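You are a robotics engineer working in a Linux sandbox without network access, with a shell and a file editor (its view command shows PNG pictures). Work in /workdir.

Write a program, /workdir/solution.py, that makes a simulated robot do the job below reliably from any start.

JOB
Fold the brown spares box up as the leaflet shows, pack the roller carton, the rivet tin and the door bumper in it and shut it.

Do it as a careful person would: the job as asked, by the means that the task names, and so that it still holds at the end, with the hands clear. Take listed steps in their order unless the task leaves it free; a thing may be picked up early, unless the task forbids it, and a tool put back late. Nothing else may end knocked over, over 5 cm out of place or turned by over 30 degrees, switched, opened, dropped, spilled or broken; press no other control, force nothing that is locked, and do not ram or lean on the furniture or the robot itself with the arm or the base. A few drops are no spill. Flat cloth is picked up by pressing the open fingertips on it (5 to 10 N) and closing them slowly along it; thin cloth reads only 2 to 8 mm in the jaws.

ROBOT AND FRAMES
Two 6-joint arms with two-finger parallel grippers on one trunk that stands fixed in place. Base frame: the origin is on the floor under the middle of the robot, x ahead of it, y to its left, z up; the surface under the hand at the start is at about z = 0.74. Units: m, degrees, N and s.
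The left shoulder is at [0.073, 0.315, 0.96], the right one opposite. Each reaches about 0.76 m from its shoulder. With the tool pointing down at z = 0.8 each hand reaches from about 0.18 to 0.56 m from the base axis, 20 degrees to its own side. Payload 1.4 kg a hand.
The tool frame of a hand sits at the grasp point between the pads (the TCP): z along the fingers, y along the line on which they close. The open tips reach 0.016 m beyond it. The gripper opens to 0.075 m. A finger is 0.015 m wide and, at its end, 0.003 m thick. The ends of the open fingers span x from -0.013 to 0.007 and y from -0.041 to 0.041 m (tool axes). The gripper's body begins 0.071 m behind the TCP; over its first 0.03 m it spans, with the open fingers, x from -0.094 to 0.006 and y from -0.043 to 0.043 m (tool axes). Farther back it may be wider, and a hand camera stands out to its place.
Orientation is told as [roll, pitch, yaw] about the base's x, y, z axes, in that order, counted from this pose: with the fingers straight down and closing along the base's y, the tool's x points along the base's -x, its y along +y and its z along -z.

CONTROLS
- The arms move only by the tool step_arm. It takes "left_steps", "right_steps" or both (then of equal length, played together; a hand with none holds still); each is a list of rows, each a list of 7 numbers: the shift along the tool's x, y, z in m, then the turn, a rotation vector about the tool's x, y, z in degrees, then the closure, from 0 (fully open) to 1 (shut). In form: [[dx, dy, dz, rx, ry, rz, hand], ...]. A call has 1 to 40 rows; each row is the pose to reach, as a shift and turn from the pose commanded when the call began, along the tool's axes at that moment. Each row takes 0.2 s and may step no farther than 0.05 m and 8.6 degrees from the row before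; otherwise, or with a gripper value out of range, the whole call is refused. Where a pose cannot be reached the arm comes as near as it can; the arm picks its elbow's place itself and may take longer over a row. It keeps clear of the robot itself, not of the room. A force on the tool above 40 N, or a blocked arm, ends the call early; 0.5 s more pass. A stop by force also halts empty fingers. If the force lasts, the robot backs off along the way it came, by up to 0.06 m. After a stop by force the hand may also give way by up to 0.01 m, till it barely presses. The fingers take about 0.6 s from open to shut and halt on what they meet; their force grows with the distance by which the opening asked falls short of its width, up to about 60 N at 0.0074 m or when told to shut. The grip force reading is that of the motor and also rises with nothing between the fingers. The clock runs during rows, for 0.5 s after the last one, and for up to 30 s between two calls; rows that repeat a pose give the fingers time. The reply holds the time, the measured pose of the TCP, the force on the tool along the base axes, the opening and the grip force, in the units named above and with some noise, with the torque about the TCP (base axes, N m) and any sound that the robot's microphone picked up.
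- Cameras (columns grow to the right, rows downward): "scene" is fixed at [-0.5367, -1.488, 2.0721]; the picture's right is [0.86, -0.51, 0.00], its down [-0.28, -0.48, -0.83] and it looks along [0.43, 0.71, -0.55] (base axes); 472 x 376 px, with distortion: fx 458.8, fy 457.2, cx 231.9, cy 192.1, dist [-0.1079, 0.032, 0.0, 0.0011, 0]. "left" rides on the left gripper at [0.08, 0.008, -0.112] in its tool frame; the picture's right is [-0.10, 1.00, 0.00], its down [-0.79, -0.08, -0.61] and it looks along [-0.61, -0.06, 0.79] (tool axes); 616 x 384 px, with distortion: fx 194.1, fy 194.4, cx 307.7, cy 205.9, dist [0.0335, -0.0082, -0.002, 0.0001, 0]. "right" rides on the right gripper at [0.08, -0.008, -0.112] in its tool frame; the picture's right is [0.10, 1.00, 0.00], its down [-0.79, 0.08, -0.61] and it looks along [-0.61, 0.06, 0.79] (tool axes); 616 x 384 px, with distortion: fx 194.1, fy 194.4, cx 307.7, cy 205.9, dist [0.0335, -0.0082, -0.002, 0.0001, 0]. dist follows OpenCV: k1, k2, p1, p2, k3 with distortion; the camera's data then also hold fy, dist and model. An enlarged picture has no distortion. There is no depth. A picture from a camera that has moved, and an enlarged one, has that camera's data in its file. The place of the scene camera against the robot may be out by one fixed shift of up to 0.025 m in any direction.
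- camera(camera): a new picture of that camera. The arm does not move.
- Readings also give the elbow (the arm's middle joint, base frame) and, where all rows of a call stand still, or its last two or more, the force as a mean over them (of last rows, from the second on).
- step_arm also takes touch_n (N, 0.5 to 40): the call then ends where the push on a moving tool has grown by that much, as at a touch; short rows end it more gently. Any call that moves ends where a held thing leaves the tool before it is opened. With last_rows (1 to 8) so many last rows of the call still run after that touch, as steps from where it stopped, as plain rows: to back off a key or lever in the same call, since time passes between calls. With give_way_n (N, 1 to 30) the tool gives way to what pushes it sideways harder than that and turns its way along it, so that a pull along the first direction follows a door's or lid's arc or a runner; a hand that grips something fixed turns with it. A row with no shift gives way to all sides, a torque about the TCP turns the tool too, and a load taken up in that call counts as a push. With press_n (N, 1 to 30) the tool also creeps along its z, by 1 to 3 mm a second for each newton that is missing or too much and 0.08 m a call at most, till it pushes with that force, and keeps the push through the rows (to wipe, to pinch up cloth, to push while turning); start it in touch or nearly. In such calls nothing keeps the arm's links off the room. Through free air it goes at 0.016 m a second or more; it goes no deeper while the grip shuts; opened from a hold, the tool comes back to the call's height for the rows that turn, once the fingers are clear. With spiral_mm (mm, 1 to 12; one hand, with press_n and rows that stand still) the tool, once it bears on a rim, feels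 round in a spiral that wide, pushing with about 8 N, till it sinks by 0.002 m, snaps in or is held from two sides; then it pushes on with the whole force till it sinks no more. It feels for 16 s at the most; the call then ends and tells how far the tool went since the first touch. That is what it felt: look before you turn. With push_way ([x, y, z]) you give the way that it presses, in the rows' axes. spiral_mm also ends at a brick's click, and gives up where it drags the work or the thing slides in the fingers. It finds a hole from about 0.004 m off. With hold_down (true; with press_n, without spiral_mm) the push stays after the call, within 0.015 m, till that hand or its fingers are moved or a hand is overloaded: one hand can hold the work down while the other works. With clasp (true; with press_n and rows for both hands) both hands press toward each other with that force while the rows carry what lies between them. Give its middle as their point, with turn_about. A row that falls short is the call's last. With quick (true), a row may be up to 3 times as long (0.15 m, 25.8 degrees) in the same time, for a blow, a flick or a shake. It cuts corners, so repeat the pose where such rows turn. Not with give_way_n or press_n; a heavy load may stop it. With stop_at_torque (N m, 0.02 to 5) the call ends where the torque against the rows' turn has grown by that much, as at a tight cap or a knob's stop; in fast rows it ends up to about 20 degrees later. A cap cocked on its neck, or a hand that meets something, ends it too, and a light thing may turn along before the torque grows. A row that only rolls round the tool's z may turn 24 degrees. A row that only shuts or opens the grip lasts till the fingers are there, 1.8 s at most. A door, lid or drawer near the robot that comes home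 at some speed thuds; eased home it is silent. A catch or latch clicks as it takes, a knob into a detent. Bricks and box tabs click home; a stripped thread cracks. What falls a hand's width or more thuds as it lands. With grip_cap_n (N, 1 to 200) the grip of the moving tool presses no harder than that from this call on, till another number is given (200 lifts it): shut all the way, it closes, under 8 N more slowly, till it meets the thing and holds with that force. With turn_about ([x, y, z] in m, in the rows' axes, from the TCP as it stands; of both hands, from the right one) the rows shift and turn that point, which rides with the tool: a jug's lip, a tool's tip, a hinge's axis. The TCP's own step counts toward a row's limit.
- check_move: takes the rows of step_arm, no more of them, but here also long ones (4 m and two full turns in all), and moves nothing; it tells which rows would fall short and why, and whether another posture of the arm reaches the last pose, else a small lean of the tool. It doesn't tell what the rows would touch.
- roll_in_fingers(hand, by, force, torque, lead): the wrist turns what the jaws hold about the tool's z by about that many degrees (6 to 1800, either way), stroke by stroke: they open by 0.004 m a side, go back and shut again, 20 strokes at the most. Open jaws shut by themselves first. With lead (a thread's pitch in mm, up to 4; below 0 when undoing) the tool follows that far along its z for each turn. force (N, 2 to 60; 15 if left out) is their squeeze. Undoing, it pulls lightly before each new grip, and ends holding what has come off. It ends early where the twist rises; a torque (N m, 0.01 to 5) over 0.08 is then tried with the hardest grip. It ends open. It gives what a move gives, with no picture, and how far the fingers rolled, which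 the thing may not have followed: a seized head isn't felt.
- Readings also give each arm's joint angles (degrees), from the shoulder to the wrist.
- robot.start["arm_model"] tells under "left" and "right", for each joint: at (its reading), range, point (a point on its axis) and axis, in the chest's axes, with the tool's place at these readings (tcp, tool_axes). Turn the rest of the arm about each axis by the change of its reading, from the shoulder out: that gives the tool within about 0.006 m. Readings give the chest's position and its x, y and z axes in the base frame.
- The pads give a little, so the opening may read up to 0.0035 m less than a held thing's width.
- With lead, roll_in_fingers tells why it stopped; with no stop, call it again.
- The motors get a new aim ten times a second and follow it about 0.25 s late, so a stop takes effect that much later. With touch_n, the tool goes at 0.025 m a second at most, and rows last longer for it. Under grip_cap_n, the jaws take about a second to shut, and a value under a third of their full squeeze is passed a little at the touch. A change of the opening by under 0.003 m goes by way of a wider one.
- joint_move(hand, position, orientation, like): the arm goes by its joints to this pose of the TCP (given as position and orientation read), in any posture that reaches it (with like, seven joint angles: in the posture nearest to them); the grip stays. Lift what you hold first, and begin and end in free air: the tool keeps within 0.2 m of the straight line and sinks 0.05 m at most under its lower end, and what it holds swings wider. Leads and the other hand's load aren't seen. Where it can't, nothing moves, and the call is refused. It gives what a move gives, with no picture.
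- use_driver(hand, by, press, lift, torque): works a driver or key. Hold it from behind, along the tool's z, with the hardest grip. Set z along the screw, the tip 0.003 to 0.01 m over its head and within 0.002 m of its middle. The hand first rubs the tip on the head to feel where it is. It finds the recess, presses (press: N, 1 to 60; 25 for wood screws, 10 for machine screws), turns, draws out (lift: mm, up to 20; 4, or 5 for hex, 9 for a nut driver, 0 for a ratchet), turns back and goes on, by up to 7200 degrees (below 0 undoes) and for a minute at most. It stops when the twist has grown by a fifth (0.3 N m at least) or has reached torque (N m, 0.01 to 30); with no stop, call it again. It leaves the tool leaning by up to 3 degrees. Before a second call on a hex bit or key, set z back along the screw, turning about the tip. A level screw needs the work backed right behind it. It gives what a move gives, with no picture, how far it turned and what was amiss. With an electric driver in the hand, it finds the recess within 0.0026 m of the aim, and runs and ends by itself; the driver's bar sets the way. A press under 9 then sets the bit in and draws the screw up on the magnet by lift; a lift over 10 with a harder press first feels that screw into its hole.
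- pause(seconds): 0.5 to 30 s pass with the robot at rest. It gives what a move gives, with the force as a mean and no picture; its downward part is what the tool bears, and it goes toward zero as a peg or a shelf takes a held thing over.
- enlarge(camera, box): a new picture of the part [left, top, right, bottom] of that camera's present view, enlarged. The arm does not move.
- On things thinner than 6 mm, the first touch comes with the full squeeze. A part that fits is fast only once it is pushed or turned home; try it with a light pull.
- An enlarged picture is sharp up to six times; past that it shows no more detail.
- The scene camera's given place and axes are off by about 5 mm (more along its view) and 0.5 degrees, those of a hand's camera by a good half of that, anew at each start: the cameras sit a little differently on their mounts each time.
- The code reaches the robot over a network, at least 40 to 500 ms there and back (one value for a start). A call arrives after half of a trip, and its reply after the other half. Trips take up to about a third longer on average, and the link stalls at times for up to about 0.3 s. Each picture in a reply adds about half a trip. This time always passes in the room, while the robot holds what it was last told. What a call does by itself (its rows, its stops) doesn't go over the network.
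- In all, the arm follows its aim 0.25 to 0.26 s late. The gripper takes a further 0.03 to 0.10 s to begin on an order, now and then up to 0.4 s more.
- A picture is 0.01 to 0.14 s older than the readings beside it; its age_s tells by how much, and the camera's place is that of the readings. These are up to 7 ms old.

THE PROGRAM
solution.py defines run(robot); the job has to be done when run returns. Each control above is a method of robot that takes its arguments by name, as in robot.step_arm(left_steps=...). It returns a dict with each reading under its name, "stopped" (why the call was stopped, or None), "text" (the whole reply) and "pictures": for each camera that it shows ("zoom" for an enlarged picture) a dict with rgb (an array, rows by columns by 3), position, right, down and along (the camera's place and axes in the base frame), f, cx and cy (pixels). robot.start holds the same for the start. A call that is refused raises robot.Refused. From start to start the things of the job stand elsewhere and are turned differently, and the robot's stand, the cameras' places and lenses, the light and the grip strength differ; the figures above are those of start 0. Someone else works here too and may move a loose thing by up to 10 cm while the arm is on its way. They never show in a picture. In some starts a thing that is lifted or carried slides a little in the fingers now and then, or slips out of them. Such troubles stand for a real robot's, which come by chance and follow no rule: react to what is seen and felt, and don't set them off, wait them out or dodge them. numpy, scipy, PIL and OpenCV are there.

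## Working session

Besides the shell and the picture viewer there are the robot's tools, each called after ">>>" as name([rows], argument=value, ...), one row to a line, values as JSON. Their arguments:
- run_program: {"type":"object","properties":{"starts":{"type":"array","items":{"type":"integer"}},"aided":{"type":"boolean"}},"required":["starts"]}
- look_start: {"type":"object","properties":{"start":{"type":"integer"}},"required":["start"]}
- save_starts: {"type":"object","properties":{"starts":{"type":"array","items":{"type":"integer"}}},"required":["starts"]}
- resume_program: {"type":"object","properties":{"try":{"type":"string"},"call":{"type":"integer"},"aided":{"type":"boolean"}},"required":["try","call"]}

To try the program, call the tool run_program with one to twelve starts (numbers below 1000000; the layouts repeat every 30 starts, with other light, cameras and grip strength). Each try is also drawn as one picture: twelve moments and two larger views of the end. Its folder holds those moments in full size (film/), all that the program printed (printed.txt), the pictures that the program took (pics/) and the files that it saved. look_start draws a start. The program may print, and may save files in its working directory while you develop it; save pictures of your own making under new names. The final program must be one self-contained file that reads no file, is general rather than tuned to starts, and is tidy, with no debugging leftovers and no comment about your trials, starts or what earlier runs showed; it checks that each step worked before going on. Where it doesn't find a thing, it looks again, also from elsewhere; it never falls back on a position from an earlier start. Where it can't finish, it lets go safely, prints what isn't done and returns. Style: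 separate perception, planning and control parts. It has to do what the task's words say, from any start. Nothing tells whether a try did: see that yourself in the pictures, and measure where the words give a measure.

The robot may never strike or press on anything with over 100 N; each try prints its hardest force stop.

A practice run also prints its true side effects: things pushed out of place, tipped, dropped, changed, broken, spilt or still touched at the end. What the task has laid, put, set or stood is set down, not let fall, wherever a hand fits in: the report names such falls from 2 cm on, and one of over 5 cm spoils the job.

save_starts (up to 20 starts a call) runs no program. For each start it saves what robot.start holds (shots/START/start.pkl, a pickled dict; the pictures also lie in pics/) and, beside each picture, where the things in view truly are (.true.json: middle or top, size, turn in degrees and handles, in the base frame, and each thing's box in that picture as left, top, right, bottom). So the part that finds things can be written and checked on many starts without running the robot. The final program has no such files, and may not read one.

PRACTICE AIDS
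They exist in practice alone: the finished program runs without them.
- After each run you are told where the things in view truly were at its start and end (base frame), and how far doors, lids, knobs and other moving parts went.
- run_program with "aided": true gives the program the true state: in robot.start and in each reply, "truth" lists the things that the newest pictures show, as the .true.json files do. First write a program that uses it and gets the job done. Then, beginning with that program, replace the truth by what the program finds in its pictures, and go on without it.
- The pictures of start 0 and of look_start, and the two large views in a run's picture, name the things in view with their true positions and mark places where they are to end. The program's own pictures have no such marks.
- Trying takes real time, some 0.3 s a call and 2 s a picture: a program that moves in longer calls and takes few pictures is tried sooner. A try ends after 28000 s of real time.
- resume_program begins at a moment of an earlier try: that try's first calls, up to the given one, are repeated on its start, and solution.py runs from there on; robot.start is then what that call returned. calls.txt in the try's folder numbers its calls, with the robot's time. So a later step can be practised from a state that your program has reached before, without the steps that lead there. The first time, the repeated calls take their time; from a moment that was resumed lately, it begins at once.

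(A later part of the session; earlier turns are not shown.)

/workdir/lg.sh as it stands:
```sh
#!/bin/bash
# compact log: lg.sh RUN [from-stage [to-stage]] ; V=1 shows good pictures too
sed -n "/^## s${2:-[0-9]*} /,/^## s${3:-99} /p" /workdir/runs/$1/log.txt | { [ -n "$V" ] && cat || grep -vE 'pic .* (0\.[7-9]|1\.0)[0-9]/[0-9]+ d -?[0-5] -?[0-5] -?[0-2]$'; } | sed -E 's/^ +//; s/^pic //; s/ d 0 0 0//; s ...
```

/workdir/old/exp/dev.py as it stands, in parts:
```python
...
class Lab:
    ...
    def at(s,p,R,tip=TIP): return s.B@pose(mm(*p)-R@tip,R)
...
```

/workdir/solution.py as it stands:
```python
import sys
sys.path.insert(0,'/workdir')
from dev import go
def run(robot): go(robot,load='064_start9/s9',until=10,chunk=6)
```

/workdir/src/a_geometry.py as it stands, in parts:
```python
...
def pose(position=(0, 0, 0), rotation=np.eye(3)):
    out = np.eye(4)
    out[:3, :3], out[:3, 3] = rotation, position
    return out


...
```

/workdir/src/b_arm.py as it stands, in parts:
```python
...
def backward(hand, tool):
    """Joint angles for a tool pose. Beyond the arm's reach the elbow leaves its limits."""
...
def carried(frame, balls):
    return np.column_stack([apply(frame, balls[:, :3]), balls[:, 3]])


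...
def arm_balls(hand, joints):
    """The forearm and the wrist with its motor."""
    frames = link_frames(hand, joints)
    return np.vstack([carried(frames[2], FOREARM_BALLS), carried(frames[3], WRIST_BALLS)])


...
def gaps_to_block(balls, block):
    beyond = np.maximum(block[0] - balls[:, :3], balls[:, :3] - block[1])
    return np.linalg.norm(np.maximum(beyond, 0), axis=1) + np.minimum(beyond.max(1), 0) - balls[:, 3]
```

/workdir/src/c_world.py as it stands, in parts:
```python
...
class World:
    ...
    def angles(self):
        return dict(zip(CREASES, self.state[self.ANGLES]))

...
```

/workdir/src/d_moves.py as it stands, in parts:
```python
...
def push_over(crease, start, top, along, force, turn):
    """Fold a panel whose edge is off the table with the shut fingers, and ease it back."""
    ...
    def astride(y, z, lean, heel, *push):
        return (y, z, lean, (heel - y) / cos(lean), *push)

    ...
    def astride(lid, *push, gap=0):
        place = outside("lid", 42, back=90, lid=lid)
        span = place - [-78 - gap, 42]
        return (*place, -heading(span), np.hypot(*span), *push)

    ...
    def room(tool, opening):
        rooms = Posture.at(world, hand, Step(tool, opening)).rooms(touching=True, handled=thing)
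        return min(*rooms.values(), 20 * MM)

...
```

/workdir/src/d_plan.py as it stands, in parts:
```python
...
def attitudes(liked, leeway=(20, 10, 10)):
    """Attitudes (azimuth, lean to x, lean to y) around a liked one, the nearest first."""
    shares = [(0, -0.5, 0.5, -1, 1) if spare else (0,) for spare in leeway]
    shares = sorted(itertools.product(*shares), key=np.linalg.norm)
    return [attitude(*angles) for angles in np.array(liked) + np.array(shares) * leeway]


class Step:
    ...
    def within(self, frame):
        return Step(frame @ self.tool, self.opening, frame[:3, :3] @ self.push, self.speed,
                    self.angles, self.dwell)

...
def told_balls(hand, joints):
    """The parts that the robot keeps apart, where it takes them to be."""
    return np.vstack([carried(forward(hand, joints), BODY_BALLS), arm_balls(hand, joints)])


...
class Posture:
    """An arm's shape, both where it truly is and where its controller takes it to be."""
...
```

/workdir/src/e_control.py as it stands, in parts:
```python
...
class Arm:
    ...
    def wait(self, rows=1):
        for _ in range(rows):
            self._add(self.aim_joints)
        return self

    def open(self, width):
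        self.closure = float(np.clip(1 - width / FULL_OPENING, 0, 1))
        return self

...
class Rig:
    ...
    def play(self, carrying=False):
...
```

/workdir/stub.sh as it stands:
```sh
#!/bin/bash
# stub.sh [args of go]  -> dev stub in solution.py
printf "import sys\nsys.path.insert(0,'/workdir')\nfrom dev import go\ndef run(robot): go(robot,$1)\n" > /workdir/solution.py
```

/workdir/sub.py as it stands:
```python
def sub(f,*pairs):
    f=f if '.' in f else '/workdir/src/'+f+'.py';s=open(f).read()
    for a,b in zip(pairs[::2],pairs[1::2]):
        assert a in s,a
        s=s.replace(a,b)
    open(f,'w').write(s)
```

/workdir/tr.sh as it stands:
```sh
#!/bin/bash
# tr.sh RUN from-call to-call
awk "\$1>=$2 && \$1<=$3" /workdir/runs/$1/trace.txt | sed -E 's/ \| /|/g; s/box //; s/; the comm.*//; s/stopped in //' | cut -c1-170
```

```bash
cd /workdir && ./tr.sh 064_start24 97 103; python - <<'E'
from dev import *
w,arms,*_=pickle.load(open('runs/064_start24/s4.pkl','rb'))
print(w.state[w.ERRORS['left']])
T=pose([0.222,-0.0038,0.799],Rotation.from_euler('xyz',[-12.2,-25.9,-78.7],degrees=True).as_matrix()@DOWN)
j=backward('left',T);b=told_balls('left',j);g=gaps_to_block(b,PLATFORM);print(j,g.min()*1000,g.argmin(),b[g.argmin()]*1000)
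import glob
v,_,_,_,_,w=pickle.load(open(sorted(glob.glob('runs/064_start24/views/[0-9]*.pkl'),key=lambda f:abs(int(re.findall(r'(\d+)\D*$',f)[0])-100))[0],'rb'))
for x in (0,):
  for k,turn in enumerate(attitudes((-85,10,28),(10,10,10))[:7]):
    m=push_over('side-',w.angles['side-'],140,15,4,turn)
    P=[Posture.at(w,'left',s.within(w.box)) for s in sum(m,[])]
    print(k,[round(gaps_to_block(p.told,PLATFORM).min()*1000) for p in P[:8]],[round(gaps_to_block(p.true,PLATFORM).min()*1000) for p in P[:4]])
print(w.chosen[1]*1000,[round(gaps_to_block(Posture.at(w,'left',s.within(w.box)).told,PLATFORM).min()*1000) for s in sum(w.chosen[0][1],[])[:8]],w.room.foot)
E
```

```text
97 l -114 33 31 op 74 ln 10|385 -21 1 err 2 1 -0.0|0 4 8 0 0 0 80 -1 -1 0 0 0 0 0 
99 l -107 34 14 op 62 ln 8|385 -21 1 err 1 0 -0.2|0 4 8 0 0 0 80 -1 -1 0 29 0 0 0 
100 l -114 33 55 op 75 ln 10|384 -21 1 err 1 0 -0.2|0 4 8 0 0 0 80 -1 -1 0 10 0 0 0 
102 l -161 18 39 op 0 ln 26|384 -21 1 err 1 1 -0.1|0 4 8 0 0 0 80 -1 -1 0 10 0 0 0 
103 384 -21 1 err 1 1 -0.1|0 4 8 0 0 0 80 -1 -1 0 10 0 0 0 
[ 0.7 -0.2  0.4  0.3 -1.6  0.7  0.   0.1  0.4  3.  -0.5 -3.8  0.4 -1.2 -0.9 -0.1 -0.1]
[-54.4  21.7 124.7  14.6 -21.6  23.4] 29.375302197768054 0 [198.2  25.  876.   12. ]
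0 [26, 23, 22, 67, 70, 75, 82, 86] [27, 26, 26, 42]
1 [28, 23, 23, 67, 70, 75, 82, 86] [28, 26, 26, 42]
2 [25, 22, 22, 67, 70, 75, 82, 86] [26, 25, 25, 41]
3 [19, 16, 15, 59, 62, 68, 74, 77] [20, 19, 19, 35]
4 [34, 30, 30, 74, 77, 83, 89, 94] [35, 33, 33, 49]
5 [25, 22, 22, 61, 67, 74, 81, 85] [26, 25, 22, 38]
6 [28, 24, 23, 68, 71, 76, 83, 87] [28, 27, 27, 43]Traceback (most recent call last):
  File "<stdin>", line 13, in <module>
TypeError: 'NoneType' object is not iterable
```

```bash
cd /workdir && python - <<'E'
from dev import *
T=pose([0.222,-0.0038,0.799],Rotation.from_euler('xyz',[-12.2,-25.9,-78.7],degrees=True).as_matrix()@DOWN)
j=backward('left',T)
for n,b in(('cam',carried(T,CAMERA_BALLS)),('body',carried(T,BODY_BALLS)),('arm',arm_balls('left',j))):
    g=gaps_to_block(b,PLATFORM);print(n,g.min()*1000,b[g.argmin()]*1000)
print(arm_balls('left',j)[-3:]*1000)
E
grep -l "robot's body" runs/*/texts.txt runs/*/printed.txt 2>/dev/null; sed -n 1300,1325p runs/064_start24/texts.txt | cut -c1-150; ls runs/064_start24/film
```

```text
cam 38.06021568467861 [221.6 130.  867.8  24. ]
body 29.375302197767986 [198.2  25.  876.   12. ]
arm 124.28595008054896 [243.9  42.9 996.6  36. ]
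[[243.9  42.9 996.6  36. ]
 [269.6   7.  975.8  34. ]
 [287.2 -17.6 986.2  34. ]]
runs/064_start24/texts.txt
runs/013_start24/printed.txt
runs/018_start24/printed.txt
runs/064_start24/printed.txt
right_orientation: [-0.1, -0.5, 20.1]
right_wrist_force: [0.4, 0.4, -2.4]
right_ft_torque: [0.03, -0.08, 0.03]
right_opening: 0.0749
right_grip_force: 0.0
right_joint angles: [2.6, 8.2, 0.0, 96.0, 75.3, 90.0, -17.5]
right_elbow: [0.1171, -0.2969, 1.221]
left joints allow a turn about the tool's z of: [80.0, -160.0]
chest position: [0.0001, 0.0003, 0.96]
chest axes: [[1.0, 0.0, 0.0], [0.0, 1.0, 0.0], [0.0, 0.0, 1.0]]
--- 102 step_arm None
clock: 247.5
left_position: [0.222, -0.0038, 0.799]
left_orientation: [-12.2, -25.9, -78.7]
left_wrist_force: [4.4, -3.8, -1.8]
left_ft_torque: [0.08, -0.03, -0.04]
left_opening: 0.0
left_grip_force: 41.2
left_joint angles: [54.4, 21.7, 0.0, 124.7, 14.6, 68.4, -23.4]
left_elbow: [0.1281, 0.2039, 1.2049]
left hand out of reach, approached as far as the arm can: row 4 (row 4: the arm would meet the robot's body; short by 0.003 m and 1.0 degrees)
right_position: [0.3302, -0.3007, 0.9789]
right_orientation: [-0.1, -0.5, 20.1]
right_wrist_force: [-0.7, 0.2, -2.5]
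right_ft_torque: [0.02, -0.05, 0.05]
right_opening: 0.0749
00_0s.png
01_19s.png
02_38s.png
03_52s.png
04_79s.png
05_103s.png
06_126s.png
07_154s.png
08_182s.png
09_209s.png
10_245s.png
11_283s.png
```

View /workdir/start0/pics/000_scene.png

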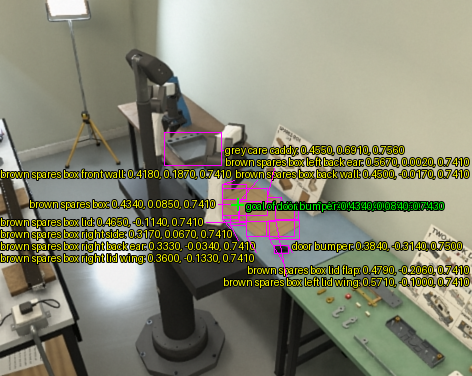

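```bash
cd /workdir && python - <<'E'
from sub import sub
sub('e_control','''                    if np.abs(goal - arm.aim_joints).max() > 0.5 or abs(opening - arm.opening) > 3 * MM:
''','''                    if opening < arm.opening - 3 * MM:
                        arm.open(opening).wait(2)
                        self.play()
                    if np.abs(goal - arm.aim_joints).max() > 0.5 or opening > arm.opening + 3 * MM:
''')
sub('d_moves','shut, levered = (67.5, 5, 0, 10.4, 0, -7), (67.5, 5, -12, 20.4, 0, -9)','shut, levered = (67.5, 7, 0, 10.4, 0, -4), (67.5, 7, -9, 14, 0, -9)',
'astride(50, 38, 20, 80, -1.5, -11)','astride(50, 38, 20, 80, -1.5, -10)','astride(49, 26, 12, 79, -1.5, -8), astride(48, 14, 3, 79, -1, -5), astride(48, 5, 0, 79, 0, -3)','astride(49, 26, 12, 79, -1.5, -7), astride(48, 14, 3, 79, -1, -4), astride(48, 8, 0, 79, 0, -2.5)',
'(67.5, 5, 0, 11, 0, -3)], -1, (-5, -5), 1) * 8','(67.5, 7, 0, 11, 0, -1.5)], -1, (-5, -5), 1) * 6','[(67, 5, 0, 12, 0, -3), (52, 8,','[(67, 7, 0, 12, 0, -1.5), (52, 9,')
sub('f_task','in (25, 30, 35, 40):','in (30, 30, 35, 35, 40, 25, 20):')
E
./lg.sh 064_start3 1 2 | cut -c1-900; cat src/c_things.py t_thing.py
```

```text
## s1 call 38;# moving door bumper aside 38 t65;!! moving door bumper aside: door bumper is not where it was;box 413 33 -19 err 0 1 0.1 ;roller carton 371 371 ov 0.88 sh 0.91* err -4 -3 -1;rivet tin 466 378 ov 0.92 sh 0.92 err 0 -3 0;door bumper 361 -356 ov 0.84 sh 0.84 err 2 0 0;# moving door bumper aside 50 t96;door bumper 362 -356 ov 0.83 sh 0.89 err 3 0 -2;door bumper 352 -5 ov 0.78 sh 0.76 err 2 -1 -5;# moving door bumper aside 58 t126;door bumper 353 -4 ov 0.78 sh 0.78 err 3 0 -1;door bumper 447 281 ov 0.86 sh 0.89 err -1 0 0
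s2 call 65;
from c_world import *  # build: drop


class Room:
    """The bounds of the blue table and the place of the leaflet that leans back on it."""

    LEAFLET_LEAN = 20
    CELL = 5 * MM

    def __init__(self, world, views):
        tables, feet = [], []
        for view in views:
            chart = Chart(view, world.camera(view), (0.1, -0.9), (0.8, 1.6), self.CELL)
            colour = table_colour(chart.rgb[40:90, 100:240][chart.seen[40:90, 100:240]])
            light, tint = chart.rgb.mean(-1) / colour.mean(), warmth(chart.rgb) - warmth(colour)
            table = chart.seen & (np.abs(tint) < 0.035) & (light > 0.55)
            paper = chart.seen & (tint > 0.06) & (brownness(chart.rgb) < 0.4) & (light > 0.9)
            ends = table[:-6] & table[1:-5] & table[2:-4] & paper[4:-2] & paper[5:-1] & paper[6:]
            tables.append(cv2.erode(table.astype(np.uint8), np.ones((3, 3), np.uint8)))
            feet.append(chart.places[3:-3][ends])
        under_box = (np.abs(apply(inverse(world.box), chart.places) + 65 * MM * Y) < mm(150, 270, 9)).all(-1)
        table, xs, ys = np.any(tables, 0) | under_box, chart.places[:, 0, 0], chart.places[0, :, 1]
        self.right, self.left = self._run(ys, table[xs > 0.3].sum(0) > 12)
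        self.near, self.far = self._run(xs, (table & ~under_box)[:, (ys > self.right) & (ys < self.left)].sum(1) > 20)
        feet = np.vstack(feet)
        feet = feet[(feet[:, 0] > self.near + 0.25) & (feet[:, 0] < self.far - 0.06)]
        feet = feet[(feet[:, 1] > self.right + 0.04) & (feet[:, 1] < self.left - 0.04)]
        self.foot, self.span = self.far, (self.right, self.left)
        if len(feet) > 20:
            self.foot = np.percentile(feet[:, 0], 20)
            self.span = np.percentile(feet[np.abs(feet[:, 0] - self.foot) < 0.025, 1], [0.5, 99.5])

    @staticmethod
    def _run(places, covered):
        """The ends of the longest stretch of covered places."""
        if not covered.any():
            raise Trouble("the table is not in sight")
        stretch = np.cumsum(~covered)
        longest = places[covered & (stretch == np.bincount(stretch[covered]).argmax())]
        return longest[0] - Room.CELL, longest[-1] + Room.CELL

    def on_table(self, place, margin):
        return (self.near + margin < place[0] < self.far - margin
                and self.right + margin < place[1] < self.left - margin)

    def gaps(self, balls):
        """To the leaflet, the wall and whatever may stand on the neighbouring tables."""
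        x, y, height = balls[:, 0], balls[:, 1], balls[:, 2] - TABLE_Z
        leaflet = np.max([(self.foot - x) * cos(self.LEAFLET_LEAN) + height * sin(self.LEAFLET_LEAN),
                          self.span[0] - y, y - self.span[1]], 0)
        neighbours = np.maximum(np.minimum(self.left - y, y - self.right) + 0.05, height - 0.13)
        return np.min([leaflet, neighbours, self.far - x], 0) - balls[:, 3]


class Thing:
    """Something to pack. Its frame lies under its middle, with x along its longer side."""

    def __init__(self, name, size, slot, coloured, is_round=False):
        self.name, self.size, self.slot = name, mm(*size), mm(*slot, 0) + Z * BOARD
        self.coloured, self.is_round = coloured, is_round
        self.rests = [self.size] if is_round else [self.size, self.size[[0, 2, 1]]]
        self.frame, self.packed = None, False

    def corners(self, frame, size):
        """The corners of its coloured part; of a tin that is the lid."""
        if self.is_round:
            turns = np.arange(0, 360, 20)
            shape = [(cos(turn) / 2, sin(turn) / 2, z) for turn in turns for z in (0.8, 1)]
        else:
            shape = list(itertools.product((-0.5, 0.5), (-0.5, 0.5), (0, 1)))
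        return apply(frame, np.array(shape) * size)

    def balls(self, frame):
        radius = min(self.size) / 2
        spans = [np.linspace(-1, 1, 4) * (side / 2 - 0.7 * radius) for side in self.size[:2]]
        return carried(frame, np.array([[x, y, z, radius] for x in spans[0] for y in spans[1]
                                        for z in {radius, self.size[2] - radius}]))

    def in_slot(self, box):
        shift, turn = difference(box @ pose(self.slot), self.frame)
        return shift < 12 * MM and (self.is_round or abs(wrap(turn, 180)) < 20)

    def gaps(self, balls):
        block = np.array([[-0.5, -0.5, 0], [0.5, 0.5, 1]]) * self.size
        return gaps_to_block(carried(inverse(self.frame), balls), block)


def blue_or_label(canvas):
    blue = warmth(canvas.rgb) < -0.2
    beside = cv2.dilate(blue.astype(np.uint8), np.ones((61, 61), np.uint8)) > 0
    return [blue | beside & (np.abs(warmth(canvas.rgb)) < 0.045) & (canvas.light > 1.05)]


def red(canvas):
    return [redness(canvas.rgb) > 0.16]


def black(canvas):
    return [(canvas.light < level) & (np.abs(warmth(canvas.rgb)) < 0.12) for level in (0.45, 0.62)]


def things_to_pack():
    return [Thing("roller carton", (75, 48, 22), (-30, 16), blue_or_label),
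            Thing("rivet tin", (46, 46, 20), (46, 18), red, is_round=True),
            Thing("door bumper", (60, 26, 21), (0, -35), black)]


class Sighting:
    """Where a thing's shape fits a patch of its colour, and how well."""

    def __init__(self, world, canvas, thing, patch, unknown):
        evidence = np.where(patch, 1, np.where(unknown, 0, -1)).astype(np.float32)
        middle = canvas.on_level(np.argwhere(patch).mean(0)[::-1], TABLE_Z + 0.7 * min(thing.size))
        ground = world.ground(middle)

        def frame(x):
            return pose([*x[:2], ground], rot(Z * x[2]))

        def fit(size, yaw):
            score, x = climb(lambda x: canvas.total(evidence, [thing.corners(frame(x), size)]),
                             [*middle[:2], yaw], (6 * MM, 6 * MM, 16), 3)
            return score * (1 if size is thing.rests[0] else 0.86), frame(x), size

        fits = [fit(size, yaw) for size in thing.rests for yaw in range(0, 180, 180 if thing.is_round else 60)]
        _, self.frame, self.size = max(fits, key=lambda result: result[0])
        cover = canvas.cover([thing.corners(self.frame, self.size)]) > 0
        self.area = (cover & patch).sum()
        self.overlap = self.area / (cover & ~unknown | patch).sum()
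        inside = canvas.view.shows(apply(canvas.back, thing.corners(self.frame, self.size))).mean()
        self.shown = inside * self.area / max(cover.sum(), 1)

    @property
    def merit(self):
        return (self.overlap * self.shown) ** 4 * self.area ** 0.5


def sightings(world, canvas, thing):
    """The places on the table at which this view plainly shows the thing."""
    walls = canvas.cover([apply(world.box @ frame, PANEL_CORNERS[name])
                          for name, frame in fold(world.angles).items() if raised(name, frame)])
    unknown = ~canvas.open | (walls > 0)
    contours = []
    for mask in thing.coloured(canvas):
        mask = cv2.morphologyEx((mask & canvas.open).astype(np.uint8), cv2.MORPH_CLOSE, np.ones((5, 5), np.uint8))
        contours += cv2.findContours(mask, cv2.RETR_EXTERNAL, cv2.CHAIN_APPROX_NONE)[0]
    for contour in contours:
        middle = canvas.on_level(contour[:, 0].mean(0), TABLE_Z + 0.7 * min(thing.size))
        if cv2.contourArea(contour) < 25 or not world.room.on_table(middle, 0):
            continue
        patch = cv2.drawContours(np.zeros_like(mask), [contour], 0, 1, cv2.FILLED) > 0
        usual = canvas.cover([thing.corners(pose([*middle[:2], TABLE_Z]), thing.rests[0])]).sum()
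        if 0.35 * usual < patch.sum() < 2 * usual:
            sighting = Sighting(world, canvas, thing, patch, unknown)
            if sighting.overlap > 0.68 and sighting.shown > 0.55:
                yield sighting
"""t_thing.py INDEX run:n ... -> crops around the true thing, with mask"""
from dev import *
from PIL import Image
k=int(sys.argv[1]);out=[]
for a in sys.argv[2:]:
    run,n=a.split(':');v,T,A,things,g,w=load_view(run,n);w.observe(v);th=things_to_pack()[k];c=w.canvas(v);t=things[th.name]
    u=v.project(apply(c.back@g,[t['centre']]))[0].astype(int);raw=np.asarray(Image.open(v.file).convert('RGB'));m=th.coloured(c)&c.open
    crop=lambda im:cv2.resize(np.pad(im,((60,60),(60,60),(0,0)))[u[1]:u[1]+120,u[0]:u[0]+120],(240,240))
    out.append(np.vstack([crop(raw),crop(np.dstack([m*255,c.open*90,np.clip(c.light*200,0,255)]).astype(np.uint8))]))
    print(a,t.get('size'),v.rgb[u[1],u[0]],c.light[u[1],u[0]].round(2),[(round(s.overlap,2),ints((s.frame[:2,3]-apply(g,t['centre'])[:2])*1000),ints(s.size*1000)) for s in sightings(w,c,th)])
Image.fromarray(np.hstack(out)).save('pics/thing.png')
```

```bash
cd /workdir && sed -i 's/m=th.coloured(c)&c.open/m=th.coloured(c)[0]\&c.open/' t_thing.py && ./stub.sh "tries=1"
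```

```text
(no output)
```

>>> run_program(starts=[24,14,3,0,10,18], aided=true)

```text
start 24: the program ran to its end; ended at 973 s after 332 calls; force stops 0; side effects: none; picture: runs/069_start24/film.png
truly, at the start (base frame, m): brown spares box middle [0.443, 0.001, 0.741], turned -176.0 degrees; roller carton middle [0.434, 0.289, 0.751], turned -118.0 degrees; brown spares box inside top [0.443, 0.0, 0.743], turned -176.0 degrees; rivet tin middle [0.554, 0.323, 0.75], turned -109.0 degrees; door bumper middle [0.408, -0.417, 0.75], turned 85.0 degrees; brown spares box right front ear middle [0.319, 0.096, 0.741], turned to -0.0 degrees (shut 90.0, open 0.0); brown spares box wall top middle [0.435, 0.134, 0.741], turned to -0.0 degrees (shut 90.0, open 0.0); brown spares box inner wall middle [0.433, 0.164, 0.741], turned to -0.0 degrees (shut 90.0, open 0.0); brown spares box front wall middle [0.437, 0.104, 0.741], turned to -0.0 degrees (shut 90.0, open 0.0); brown spares box right side middle [0.325, -0.006, 0.741], turned to 0.0 degrees (shut 90.0, open 0.0); brown spares box right back ear middle [0.332, -0.109, 0.741], turned to 0.0 degrees (shut 90.0, open 0.0); brown spares box right lid wing middle [0.35, -0.21, 0.741], turned to 0.0 degrees (shut 90.0, open 0.0); brown spares box back wall middle [0.45, -0.102, 0.741], turned to -0.0 degrees (shut 90.0, open 0.0); brown spares box left front ear middle [0.554, 0.111, 0.741], turned to -0.0 degrees (shut 90.0, open 0.0); brown spares box lid middle [0.457, -0.2, 0.741], turned to 0.0 degrees (shut 90.0, open 0.0); brown spares box left side middle [0.561, 0.009, 0.741], turned to 0.0 degrees (shut 90.0, open 0.0)
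truly, at the end (base frame, m): brown spares box middle [0.371, 0.07, 0.741], turned -180.0 degrees; roller carton middle [0.34, 0.087, 0.754], turned -179.0 degrees; brown spares box inside top [0.371, 0.068, 0.743], turned -180.0 degrees; rivet tin middle [0.414, 0.09, 0.753], turned 178.0 degrees; door bumper middle [0.373, 0.037, 0.753], turned 1.0 degrees; brown spares box wall top middle [0.371, 0.144, 0.795], turned to 80.9 degrees (shut 90.0, open 0.0); brown spares box right front ear middle [0.308, 0.143, 0.769], turned to 89.6 degrees (shut 90.0, open 0.0); brown spares box front wall middle [0.371, 0.147, 0.768], turned to 89.5 degrees (shut 90.0, open 0.0); brown spares box inner wall middle [0.371, 0.14, 0.769], turned to 98.2 degrees (shut 90.0, open 0.0); brown spares box lid flap middle [0.372, 0.01, 0.937], turned to 32.9 degrees (shut 90.0, open 0.0); brown spares box lid middle [0.372, -0.023, 0.852], turned to 52.7 degrees (shut 90.0, open 0.0); brown spares box right side middle [0.279, 0.07, 0.768], turned to 89.0 degrees (shut 90.0, open 0.0); brown spares box right lid wing middle [0.283, -0.003, 0.851], turned to 86.1 degrees (shut 90.0, open 0.0); brown spares box left side middle [0.463, 0.07, 0.768], turned to 89.0 degrees (shut 90.0, open 0.0); brown spares box left lid wing middle [0.459, -0.002, 0.851], turned to 90.2 degrees (shut 90.0, open 0.0); brown spares box back wall middle [0.372, -0.023, 0.762], turned to 51.1 degrees (shut 90.0, open 0.0)
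truly, parts that move: brown spares box right front ear turns from 90 (shut) to 0 (open) degrees: -0 at the start, -0.3 to 134.2 on the way, 89.6 at the end; brown spares box wall top turns from 90 (shut) to 0 (open) degrees: -0 at the start, -0 to 97.9 on the way, 80.9 at the end; brown spares box inner wall turns from 90 (shut) to 0 (open) degrees: -0 at the start, -0 to 108.8 on the way, 98.2 at the end; brown spares box front wall turns from 90 (shut) to 0 (open) degrees: -0 at the start, -0.2 to 94.5 on the way, 89.5 at the end; brown spares box right side turns from 90 (shut) to 0 (open) degrees: 0 at the start, 0 to 134.3 on the way, 89 at the end; brown spares box right back ear turns from 90 (shut) to 0 (open) degrees: 0 at the start, -0.3 to 151.7 on the way, 88.3 at the end; brown spares box right lid wing turns from 90 (shut) to 0 (open) degrees: 0 at the start, 0 to 145.8 on the way, 86.1 at the end; brown spares box back wall turns from 90 (shut) to 0 (open) degrees: -0 at the start, -1.5 to 90.5 on the way, 51.1 at the end
   resumed after stopped in row 23 (left hand): the held thing left the tool; the commanded pose is now the measured one
STOPPED at 17 shut the box shutting the lid

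start 14: the program ran to its end; ended at 542 s after 218 calls; force stops 0; side effects: none; picture: runs/069_start14/film.png
truly, at the start (base frame, m): brown spares box middle [0.346, -0.064, 0.741], turned -168.0 degrees; roller carton middle [0.268, 0.272, 0.751], turned -161.0 degrees; brown spares box inside top [0.347, -0.065, 0.743], turned -168.0 degrees; rivet tin middle [0.545, 0.264, 0.75], turned -122.0 degrees; door bumper middle [0.304, -0.447, 0.75], turned -24.0 degrees; brown spares box back wall middle [0.367, -0.165, 0.741], turned to -0.0 degrees (shut 90.0, open 0.0); brown spares box lid middle [0.387, -0.261, 0.741], turned to 0.0 degrees (shut 90.0, open 0.0); brown spares box right back ear middle [0.252, -0.188, 0.741], turned to 0.0 degrees (shut 90.0, open 0.0); brown spares box left back ear middle [0.483, -0.14, 0.741], turned to 0.0 degrees (shut 90.0, open 0.0); brown spares box right lid wing middle [0.283, -0.286, 0.741], turned to 0.0 degrees (shut 90.0, open 0.0); brown spares box left lid wing middle [0.493, -0.242, 0.741], turned to 0.0 degrees (shut 90.0, open 0.0); brown spares box right side middle [0.231, -0.087, 0.741], turned to 0.0 degrees (shut 90.0, open 0.0); brown spares box left side middle [0.462, -0.04, 0.741], turned to 0.0 degrees (shut 90.0, open 0.0); leaflet middle [0.605, -0.095, 0.885], turned -91.0 degrees; brown spares box inner wall middle [0.314, 0.096, 0.741], turned to -0.0 degrees (shut 90.0, open 0.0); brown spares box wall top middle [0.32, 0.067, 0.741], turned to -0.0 degrees (shut 90.0, open 0.0)
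truly, at the end (base frame, m): brown spares box middle [0.348, 0.079, 0.742], turned -179.0 degrees; roller carton middle [0.268, 0.272, 0.751], turned -161.0 degrees; brown spares box inside top [0.348, 0.077, 0.743], turned -179.0 degrees; rivet tin middle [0.545, 0.264, 0.75], turned -122.0 degrees; door bumper middle [0.422, 0.308, 0.75], turned 91.0 degrees; brown spares box wall top middle [0.347, 0.152, 0.795], turned to 81.1 degrees (shut 90.0, open 0.0); brown spares box lid flap middle [0.353, -0.216, 0.742], turned to 0.3 degrees (shut 90.0, open 0.0); brown spares box front wall middle [0.346, 0.156, 0.768], turned to 89.5 degrees (shut 90.0, open 0.0); brown spares box inner wall middle [0.347, 0.149, 0.769], turned to 98.0 degrees (shut 90.0, open 0.0); brown spares box right front ear middle [0.284, 0.151, 0.769], turned to 89.6 degrees (shut 90.0, open 0.0); brown spares box lid middle [0.352, -0.122, 0.741], turned to 0.0 degrees (shut 90.0, open 0.0); brown spares box right lid wing middle [0.245, -0.128, 0.742], turned to 0.3 degrees (shut 90.0, open 0.0); brown spares box right side middle [0.256, 0.077, 0.768], turned to 88.8 degrees (shut 90.0, open 0.0); brown spares box left lid wing middle [0.459, -0.124, 0.744], turned to 8.4 degrees (shut 90.0, open 0.0); brown spares box left side middle [0.44, 0.081, 0.768], turned to 88.8 degrees (shut 90.0, open 0.0); leaflet middle [0.605, -0.095, 0.885], turned -91.0 degrees
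truly, parts that move: brown spares box back wall turns from 90 (shut) to 0 (open) degrees: -0 at the start, -2.5 to 0.1 on the way, -0 at the end; brown spares box lid turns from 90 (shut) to 0 (open) degrees: 0 at the start, -0.1 to 1.8 on the way, 0 at the end; brown spares box right back ear turns from 90 (shut) to 0 (open) degrees: 0 at the start, -1.7 to 151.1 on the way, 87.2 at the end; brown spares box left back ear turns from 90 (shut) to 0 (open) degrees: 0 at the start, -2.5 to 150.6 on the way, 86.7 at the end; brown spares box right lid wing turns from 90 (shut) to 0 (open) degrees: 0 at the start, 0 to 0.3 on the way, 0.3 at the end; brown spares box left lid wing turns from 90 (shut) to 0 (open) degrees: 0 at the start, 0 to 8.4 on the way, 8.4 at the end; brown spares box right side turns from 90 (shut) to 0 (open) degrees: 0 at the start, 0 to 135.2 on the way, 88.8 at the end; brown spares box left side turns from 90 (shut) to 0 (open) degrees: 0 at the start, 0 to 135.7 on the way, 88.8 at the end
   resumed after stopped in row 22 (left hand): the held thing left the tool; the commanded pose is now the measured one
STOPPED at 10 fold the lid's wings and flap lifting the edge of the wing+

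start 3: the program ran to its end; ended at 174 s after 76 calls; force stops 0; side effects: none; picture: runs/069_start3/film.png
truly, at the start (base frame, m): brown spares box middle [0.413, 0.033, 0.741], turned 161.0 degrees; roller carton middle [0.375, 0.374, 0.751], turned -55.0 degrees; brown spares box inside top [0.412, 0.032, 0.743], turned 161.0 degrees; rivet tin middle [0.466, 0.381, 0.75], turned -113.0 degrees; door bumper middle [0.359, -0.356, 0.75], turned -88.0 degrees; brown spares box right back ear middle [0.268, -0.026, 0.741], turned to 0.0 degrees (shut 90.0, open 0.0); brown spares box right lid wing middle [0.245, -0.126, 0.741], turned to 0.0 degrees (shut 90.0, open 0.0); brown spares box right front ear middle [0.334, 0.168, 0.741], turned to -0.0 degrees (shut 90.0, open 0.0); brown spares box back wall middle [0.379, -0.065, 0.741], turned to -0.0 degrees (shut 90.0, open 0.0); brown spares box lid middle [0.348, -0.157, 0.741], turned to -0.0 degrees (shut 90.0, open 0.0); brown spares box right side middle [0.301, 0.071, 0.741], turned to 0.0 degrees (shut 90.0, open 0.0); brown spares box inner wall middle [0.465, 0.187, 0.741], turned to -0.0 degrees (shut 90.0, open 0.0); brown spares box wall top middle [0.456, 0.159, 0.741], turned to -0.0 degrees (shut 90.0, open 0.0); brown spares box lid flap middle [0.317, -0.246, 0.741], turned to 0.0 degrees (shut 90.0, open 0.0); brown spares box front wall middle [0.446, 0.131, 0.741], turned to -0.0 degrees (shut 90.0, open 0.0); brown spares box left lid wing middle [0.448, -0.195, 0.741], turned to 0.0 degrees (shut 90.0, open 0.0)
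truly, at the end (base frame, m): brown spares box middle [0.413, 0.033, 0.741], turned 161.0 degrees; roller carton middle [0.375, 0.374, 0.751], turned -55.0 degrees; brown spares box inside top [0.412, 0.032, 0.743], turned 161.0 degrees; rivet tin middle [0.466, 0.381, 0.75], turned -113.0 degrees; door bumper middle [0.359, -0.356, 0.75], turned -88.0 degrees; brown spares box lid flap middle [0.317, -0.246, 0.741], turned to 0.0 degrees (shut 90.0, open 0.0); brown spares box right front ear middle [0.334, 0.168, 0.741], turned to -0.0 degrees (shut 90.0, open 0.0); brown spares box lid middle [0.348, -0.157, 0.741], turned to -0.0 degrees (shut 90.0, open 0.0); brown spares box left lid wing middle [0.448, -0.195, 0.741], turned to 0.0 degrees (shut 90.0, open 0.0); brown spares box inner wall middle [0.465, 0.187, 0.741], turned to -0.0 degrees (shut 90.0, open 0.0); brown spares box wall top middle [0.456, 0.159, 0.741], turned to -0.0 degrees (shut 90.0, open 0.0); brown spares box right lid wing middle [0.245, -0.126, 0.741], turned to 0.0 degrees (shut 90.0, open 0.0); brown spares box front wall middle [0.446, 0.131, 0.741], turned to -0.0 degrees (shut 90.0, open 0.0); brown spares box right side middle [0.301, 0.071, 0.741], turned to 0.0 degrees (shut 90.0, open 0.0); brown spares box back wall middle [0.379, -0.065, 0.741], turned to -0.0 degrees (shut 90.0, open 0.0); brown spares box left back ear middle [0.491, -0.102, 0.741], turned to 0.0 degrees (shut 90.0, open 0.0)
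truly, parts that move: brown spares box right back ear turns from 90 (shut) to 0 (open) degrees: 0 at the start, 0 to 0 on the way, 0 at the end; brown spares box right lid wing turns from 90 (shut) to 0 (open) degrees: 0 at the start, 0 to 0 on the way, 0 at the end; brown spares box right front ear turns from 90 (shut) to 0 (open) degrees: -0 at the start, -0 to -0 on the way, -0 at the end; brown spares box back wall turns from 90 (shut) to 0 (open) degrees: -0 at the start, -0 to -0 on the way, -0 at the end; brown spares box lid turns from 90 (shut) to 0 (open) degrees: -0 at the start, -0 to -0 on the way, -0 at the end; brown spares box right side turns from 90 (shut) to 0 (open) degrees: 0 at the start, 0 to 0 on the way, 0 at the end; brown spares box inner wall turns from 90 (shut) to 0 (open) degrees: -0 at the start, -0 to -0 on the way, -0 at the end; brown spares box wall top turns from 90 (shut) to 0 (open) degrees: -0 at the start, -0 to -0 on the way, -0 at the end
moving the door bumper aside: the door bumper is not where it was
moving the door bumper aside: the door bumper is not where it was
moving the door bumper aside: the door bumper is not where it was
STOPPED at 1 clear room for folding moving the door bumper aside

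start 0: the program ran to its end; ended at 189 s after 85 calls; force stops 0; side effects: none; picture: runs/069_start0/film.png
truly, at the start (base frame, m): brown spares box middle [0.434, 0.085, 0.741], turned -171.0 degrees; roller carton middle [0.456, 0.42, 0.751], turned 120.0 degrees; brown spares box inside top [0.434, 0.084, 0.743], turned -171.0 degrees; rivet tin middle [0.562, 0.345, 0.75], turned -131.0 degrees; door bumper middle [0.384, -0.314, 0.75], turned 154.0 degrees; brown spares box right back ear middle [0.333, -0.034, 0.741], turned to 0.0 degrees (shut 90.0, open 0.0); brown spares box right lid wing middle [0.36, -0.133, 0.741], turned to 0.0 degrees (shut 90.0, open 0.0); brown spares box right side middle [0.317, 0.067, 0.741], turned to 0.0 degrees (shut 90.0, open 0.0); brown spares box back wall middle [0.45, -0.017, 0.741], turned to -0.0 degrees (shut 90.0, open 0.0); grey care caddy middle [0.455, 0.691, 0.756], turned -90.0 degrees; brown spares box lid middle [0.465, -0.114, 0.741], turned to 0.0 degrees (shut 90.0, open 0.0); brown spares box right front ear middle [0.302, 0.169, 0.741], turned to -0.0 degrees (shut 90.0, open 0.0); brown spares box lid flap middle [0.479, -0.206, 0.741], turned to 0.0 degrees (shut 90.0, open 0.0); brown spares box front wall middle [0.418, 0.187, 0.741], turned to -0.0 degrees (shut 90.0, open 0.0); brown spares box left back ear middle [0.567, 0.002, 0.741], turned to 0.0 degrees (shut 90.0, open 0.0); brown spares box left lid wing middle [0.571, -0.1, 0.741], turned to 0.0 degrees (shut 90.0, open 0.0)
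truly, at the end (base frame, m): brown spares box middle [0.37, -0.016, 0.741], turned 180.0 degrees; roller carton middle [0.456, 0.42, 0.751], turned 120.0 degrees; brown spares box inside top [0.37, -0.017, 0.743], turned 180.0 degrees; rivet tin middle [0.562, 0.345, 0.75], turned -131.0 degrees; door bumper middle [0.39, 0.327, 0.75], turned -180.0 degrees; brown spares box lid flap middle [0.368, -0.31, 0.742], turned to 0.2 degrees (shut 90.0, open 0.0); brown spares box lid middle [0.369, -0.217, 0.742], turned to -0.1 degrees (shut 90.0, open 0.0); brown spares box right lid wing middle [0.261, -0.22, 0.742], turned to 0.1 degrees (shut 90.0, open 0.0); brown spares box inner wall middle [0.371, 0.146, 0.747], turned to 8.9 degrees (shut 90.0, open 0.0); brown spares box left lid wing middle [0.476, -0.221, 0.742], turned to 0.1 degrees (shut 90.0, open 0.0); brown spares box wall top middle [0.371, 0.117, 0.742], turned to 2.4 degrees (shut 90.0, open 0.0); brown spares box back wall middle [0.369, -0.119, 0.742], turned to 0.1 degrees (shut 90.0, open 0.0); brown spares box right back ear middle [0.251, -0.118, 0.742], turned to 0.0 degrees (shut 90.0, open 0.0); brown spares box front wall middle [0.371, 0.088, 0.742], turned to 0.1 degrees (shut 90.0, open 0.0); brown spares box right front ear middle [0.253, 0.088, 0.742], turned to 0.1 degrees (shut 90.0, open 0.0); brown spares box left back ear middle [0.487, -0.119, 0.745], turned to 0.1 degrees (shut 90.0, open 0.0)
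truly, parts that move: brown spares box right back ear turns from 90 (shut) to 0 (open) degrees: 0 at the start, 0 to 0 on the way, 0 at the end; brown spares box right lid wing turns from 90 (shut) to 0 (open) degrees: 0 at the start, 0 to 0.1 on the way, 0.1 at the end; brown spares box right side turns from 90 (shut) to 0 (open) degrees: 0 at the start, 0 to 0.1 on the way, 0.1 at the end; brown spares box back wall turns from 90 (shut) to 0 (open) degrees: -0 at the start, -0.1 to 0.2 on the way, 0.1 at the end; brown spares box lid turns from 90 (shut) to 0 (open) degrees: 0 at the start, -0.1 to 0.1 on the way, -0.1 at the end; brown spares box right front ear turns from 90 (shut) to 0 (open) degrees: -0 at the start, -0 to 0.1 on the way, 0.1 at the end; brown spares box lid flap turns from 90 (shut) to 0 (open) degrees: 0 at the start, 0 to 0.2 on the way, 0.2 at the end; brown spares box front wall turns from 90 (shut) to 0 (open) degrees: -0 at the start, -0.2 to 0.1 on the way, 0.1 at the end
STOPPED at 3 fold the sides lifting the edge of the side+

start 10: the program ran to its end; ended at 260 s after 118 calls; force stops 0; side effects: none; picture: runs/069_start10/film.png
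truly, at the start (base frame, m): brown spares box middle [0.362, 0.024, 0.741], turned 169.0 degrees; roller carton middle [0.4, 0.404, 0.751], turned -26.0 degrees; brown spares box inside top [0.361, 0.022, 0.743], turned 169.0 degrees; rivet tin middle [0.49, 0.319, 0.75], turned -178.0 degrees; door bumper middle [0.335, -0.389, 0.75], turned 24.0 degrees; brown spares box right back ear middle [0.226, -0.053, 0.741], turned to 0.0 degrees (shut 90.0, open 0.0); brown spares box inner wall middle [0.394, 0.183, 0.741], turned to -0.0 degrees (shut 90.0, open 0.0); brown spares box wall top middle [0.388, 0.155, 0.741], turned to -0.0 degrees (shut 90.0, open 0.0); brown spares box back wall middle [0.341, -0.077, 0.741], turned to -0.0 degrees (shut 90.0, open 0.0); brown spares box front wall middle [0.382, 0.125, 0.741], turned to -0.0 degrees (shut 90.0, open 0.0); brown spares box right front ear middle [0.266, 0.148, 0.741], turned to -0.0 degrees (shut 90.0, open 0.0); brown spares box right side middle [0.246, 0.048, 0.741], turned to 0.0 degrees (shut 90.0, open 0.0); brown spares box right lid wing middle [0.216, -0.155, 0.741], turned to 0.0 degrees (shut 90.0, open 0.0); brown spares box lid middle [0.322, -0.173, 0.741], turned to 0.0 degrees (shut 90.0, open 0.0); brown spares box left front ear middle [0.498, 0.101, 0.741], turned to -0.0 degrees (shut 90.0, open 0.0); brown spares box left back ear middle [0.457, -0.1, 0.741], turned to 0.0 degrees (shut 90.0, open 0.0)
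truly, at the end (base frame, m): brown spares box middle [0.378, -0.022, 0.742], turned -180.0 degrees; roller carton middle [0.4, 0.404, 0.751], turned -26.0 degrees; brown spares box inside top [0.378, -0.023, 0.743], turned -180.0 degrees; rivet tin middle [0.49, 0.319, 0.75], turned -178.0 degrees; door bumper middle [0.388, 0.278, 0.75], turned -1.0 degrees; brown spares box lid flap middle [0.378, -0.316, 0.742], turned to 0.2 degrees (shut 90.0, open 0.0); brown spares box lid middle [0.378, -0.223, 0.742], turned to -0.0 degrees (shut 90.0, open 0.0); brown spares box right lid wing middle [0.271, -0.226, 0.742], turned to 0.1 degrees (shut 90.0, open 0.0); brown spares box inner wall middle [0.378, 0.14, 0.747], turned to 10.1 degrees (shut 90.0, open 0.0); brown spares box left lid wing middle [0.485, -0.226, 0.742], turned to 0.2 degrees (shut 90.0, open 0.0); brown spares box back wall middle [0.378, -0.125, 0.742], turned to -0.0 degrees (shut 90.0, open 0.0); brown spares box right back ear middle [0.26, -0.124, 0.743], turned to 0.2 degrees (shut 90.0, open 0.0); brown spares box wall top middle [0.378, 0.111, 0.742], turned to 2.0 degrees (shut 90.0, open 0.0); brown spares box left back ear middle [0.475, -0.124, 0.767], turned to -1.2 degrees (shut 90.0, open 0.0); brown spares box front wall middle [0.378, 0.082, 0.742], turned to 0.0 degrees (shut 90.0, open 0.0); brown spares box right front ear middle [0.26, 0.081, 0.742], turned to 0.0 degrees (shut 90.0, open 0.0)
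truly, parts that move: brown spares box right back ear turns from 90 (shut) to 0 (open) degrees: 0 at the start, 0 to 0.2 on the way, 0.2 at the end; brown spares box inner wall turns from 90 (shut) to 0 (open) degrees: -0 at the start, -0 to 30.1 on the way, 10.1 at the end; brown spares box wall top turns from 90 (shut) to 0 (open) degrees: -0 at the start, -0 to 10.2 on the way, 2 at the end; brown spares box back wall turns from 90 (shut) to 0 (open) degrees: -0 at the start, -0.1 to 0.1 on the way, -0 at the end; brown spares box front wall turns from 90 (shut) to 0 (open) degrees: -0 at the start, -0.2 to 0.1 on the way, 0 at the end; brown spares box right front ear turns from 90 (shut) to 0 (open) degrees: -0 at the start, -0 to -0 on the way, 0 at the end; brown spares box right side turns from 90 (shut) to 0 (open) degrees: 0 at the start, 0 to 2.1 on the way, 2.1 at the end; brown spares box right lid wing turns from 90 (shut) to 0 (open) degrees: 0 at the start, 0 to 0.1 on the way, 0.1 at the end
STOPPED at 4 fold the sides lifting the edge of the side-

start 18: the program ran to its end; ended at 249 s after 104 calls; force stops 0; side effects: none; picture: runs/069_start18/film.png
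truly, at the start (base frame, m): brown spares box middle [0.423, -0.131, 0.741], turned -22.0 degrees; roller carton middle [0.364, 0.248, 0.751], turned -15.0 degrees; brown spares box inside top [0.424, -0.13, 0.743], turned -22.0 degrees; rivet tin middle [0.495, 0.286, 0.75], turned -4.0 degrees; door bumper middle [0.376, -0.396, 0.75], turned -160.0 degrees; brown spares box left lid wing middle [0.401, 0.099, 0.741], turned to 0.0 degrees (shut 90.0, open 0.0); brown spares box left back ear middle [0.353, 0.008, 0.741], turned to 0.0 degrees (shut 90.0, open 0.0); brown spares box left front ear middle [0.275, -0.181, 0.741], turned to -0.0 degrees (shut 90.0, open 0.0); brown spares box left side middle [0.314, -0.086, 0.741], turned to -0.0 degrees (shut 90.0, open 0.0); brown spares box front wall middle [0.384, -0.227, 0.741], turned to -0.0 degrees (shut 90.0, open 0.0); brown spares box wall top middle [0.373, -0.254, 0.741], turned to -0.0 degrees (shut 90.0, open 0.0); brown spares box inner wall middle [0.362, -0.282, 0.741], turned to -0.0 degrees (shut 90.0, open 0.0); brown spares box lid middle [0.499, 0.055, 0.741], turned to 0.0 degrees (shut 90.0, open 0.0); brown spares box back wall middle [0.462, -0.036, 0.741], turned to -0.0 degrees (shut 90.0, open 0.0); brown spares box lid flap middle [0.535, 0.142, 0.741], turned to 0.0 degrees (shut 90.0, open 0.0); brown spares box right front ear middle [0.494, -0.271, 0.741], turned to -0.0 degrees (shut 90.0, open 0.0)
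truly, at the end (base frame, m): brown spares box middle [0.422, -0.131, 0.741], turned -22.0 degrees; roller carton middle [0.388, 0.314, 0.751], turned 91.0 degrees; brown spares box inside top [0.423, -0.129, 0.743], turned -22.0 degrees; rivet tin middle [0.495, 0.286, 0.75], turned -4.0 degrees; door bumper middle [0.586, 0.294, 0.75], turned -92.0 degrees; brown spares box inner wall middle [0.361, -0.281, 0.741], turned to -0.0 degrees (shut 90.0, open 0.0); brown spares box wall top middle [0.372, -0.254, 0.742], turned to -0.0 degrees (shut 90.0, open 0.0); brown spares box front wall middle [0.383, -0.226, 0.742], turned to -0.0 degrees (shut 90.0, open 0.0); brown spares box left front ear middle [0.274, -0.181, 0.742], turned to -0.0 degrees (shut 90.0, open 0.0); brown spares box right front ear middle [0.493, -0.27, 0.742], turned to -0.0 degrees (shut 90.0, open 0.0); brown spares box left side middle [0.313, -0.086, 0.742], turned to 0.0 degrees (shut 90.0, open 0.0); brown spares box left lid wing middle [0.4, 0.099, 0.742], turned to 0.0 degrees (shut 90.0, open 0.0); brown spares box right side middle [0.532, -0.175, 0.742], turned to 0.0 degrees (shut 90.0, open 0.0); brown spares box lid flap middle [0.533, 0.142, 0.741], turned to -0.0 degrees (shut 90.0, open 0.0); brown spares box back wall middle [0.461, -0.035, 0.741], turned to 0.0 degrees (shut 90.0, open 0.0); brown spares box left back ear middle [0.352, 0.009, 0.742], turned to 0.0 degrees (shut 90.0, open 0.0)
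truly, parts that move: brown spares box left lid wing turns from 90 (shut) to 0 (open) degrees: 0 at the start, 0 to 0 on the way, 0 at the end; brown spares box left back ear turns from 90 (shut) to 0 (open) degrees: 0 at the start, 0 to 0 on the way, 0 at the end; brown spares box left front ear turns from 90 (shut) to 0 (open) degrees: -0 at the start, -0 to -0 on the way, -0 at the end; brown spares box left side turns from 90 (shut) to 0 (open) degrees: -0 at the start, -0 to -0 on the way, 0 at the end; brown spares box front wall turns from 90 (shut) to 0 (open) degrees: -0 at the start, -0 to -0 on the way, -0 at the end; brown spares box wall top turns from 90 (shut) to 0 (open) degrees: -0 at the start, -0 to -0 on the way, -0 at the end; brown spares box inner wall turns from 90 (shut) to 0 (open) degrees: -0 at the start, -0 to -0 on the way, -0 at the end; brown spares box lid turns from 90 (shut) to 0 (open) degrees: 0 at the start, 0 to 0 on the way, -0 at the end
sliding the box: the hands have no room to work
sliding the box: the hands have no room to work
sliding the box: the hands have no room to work
sliding the box: the hands have no room to work
lifting the edge of the inner: sliding the box did not work
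STOPPED at 2 lift the front edge lifting the edge of the inner
```

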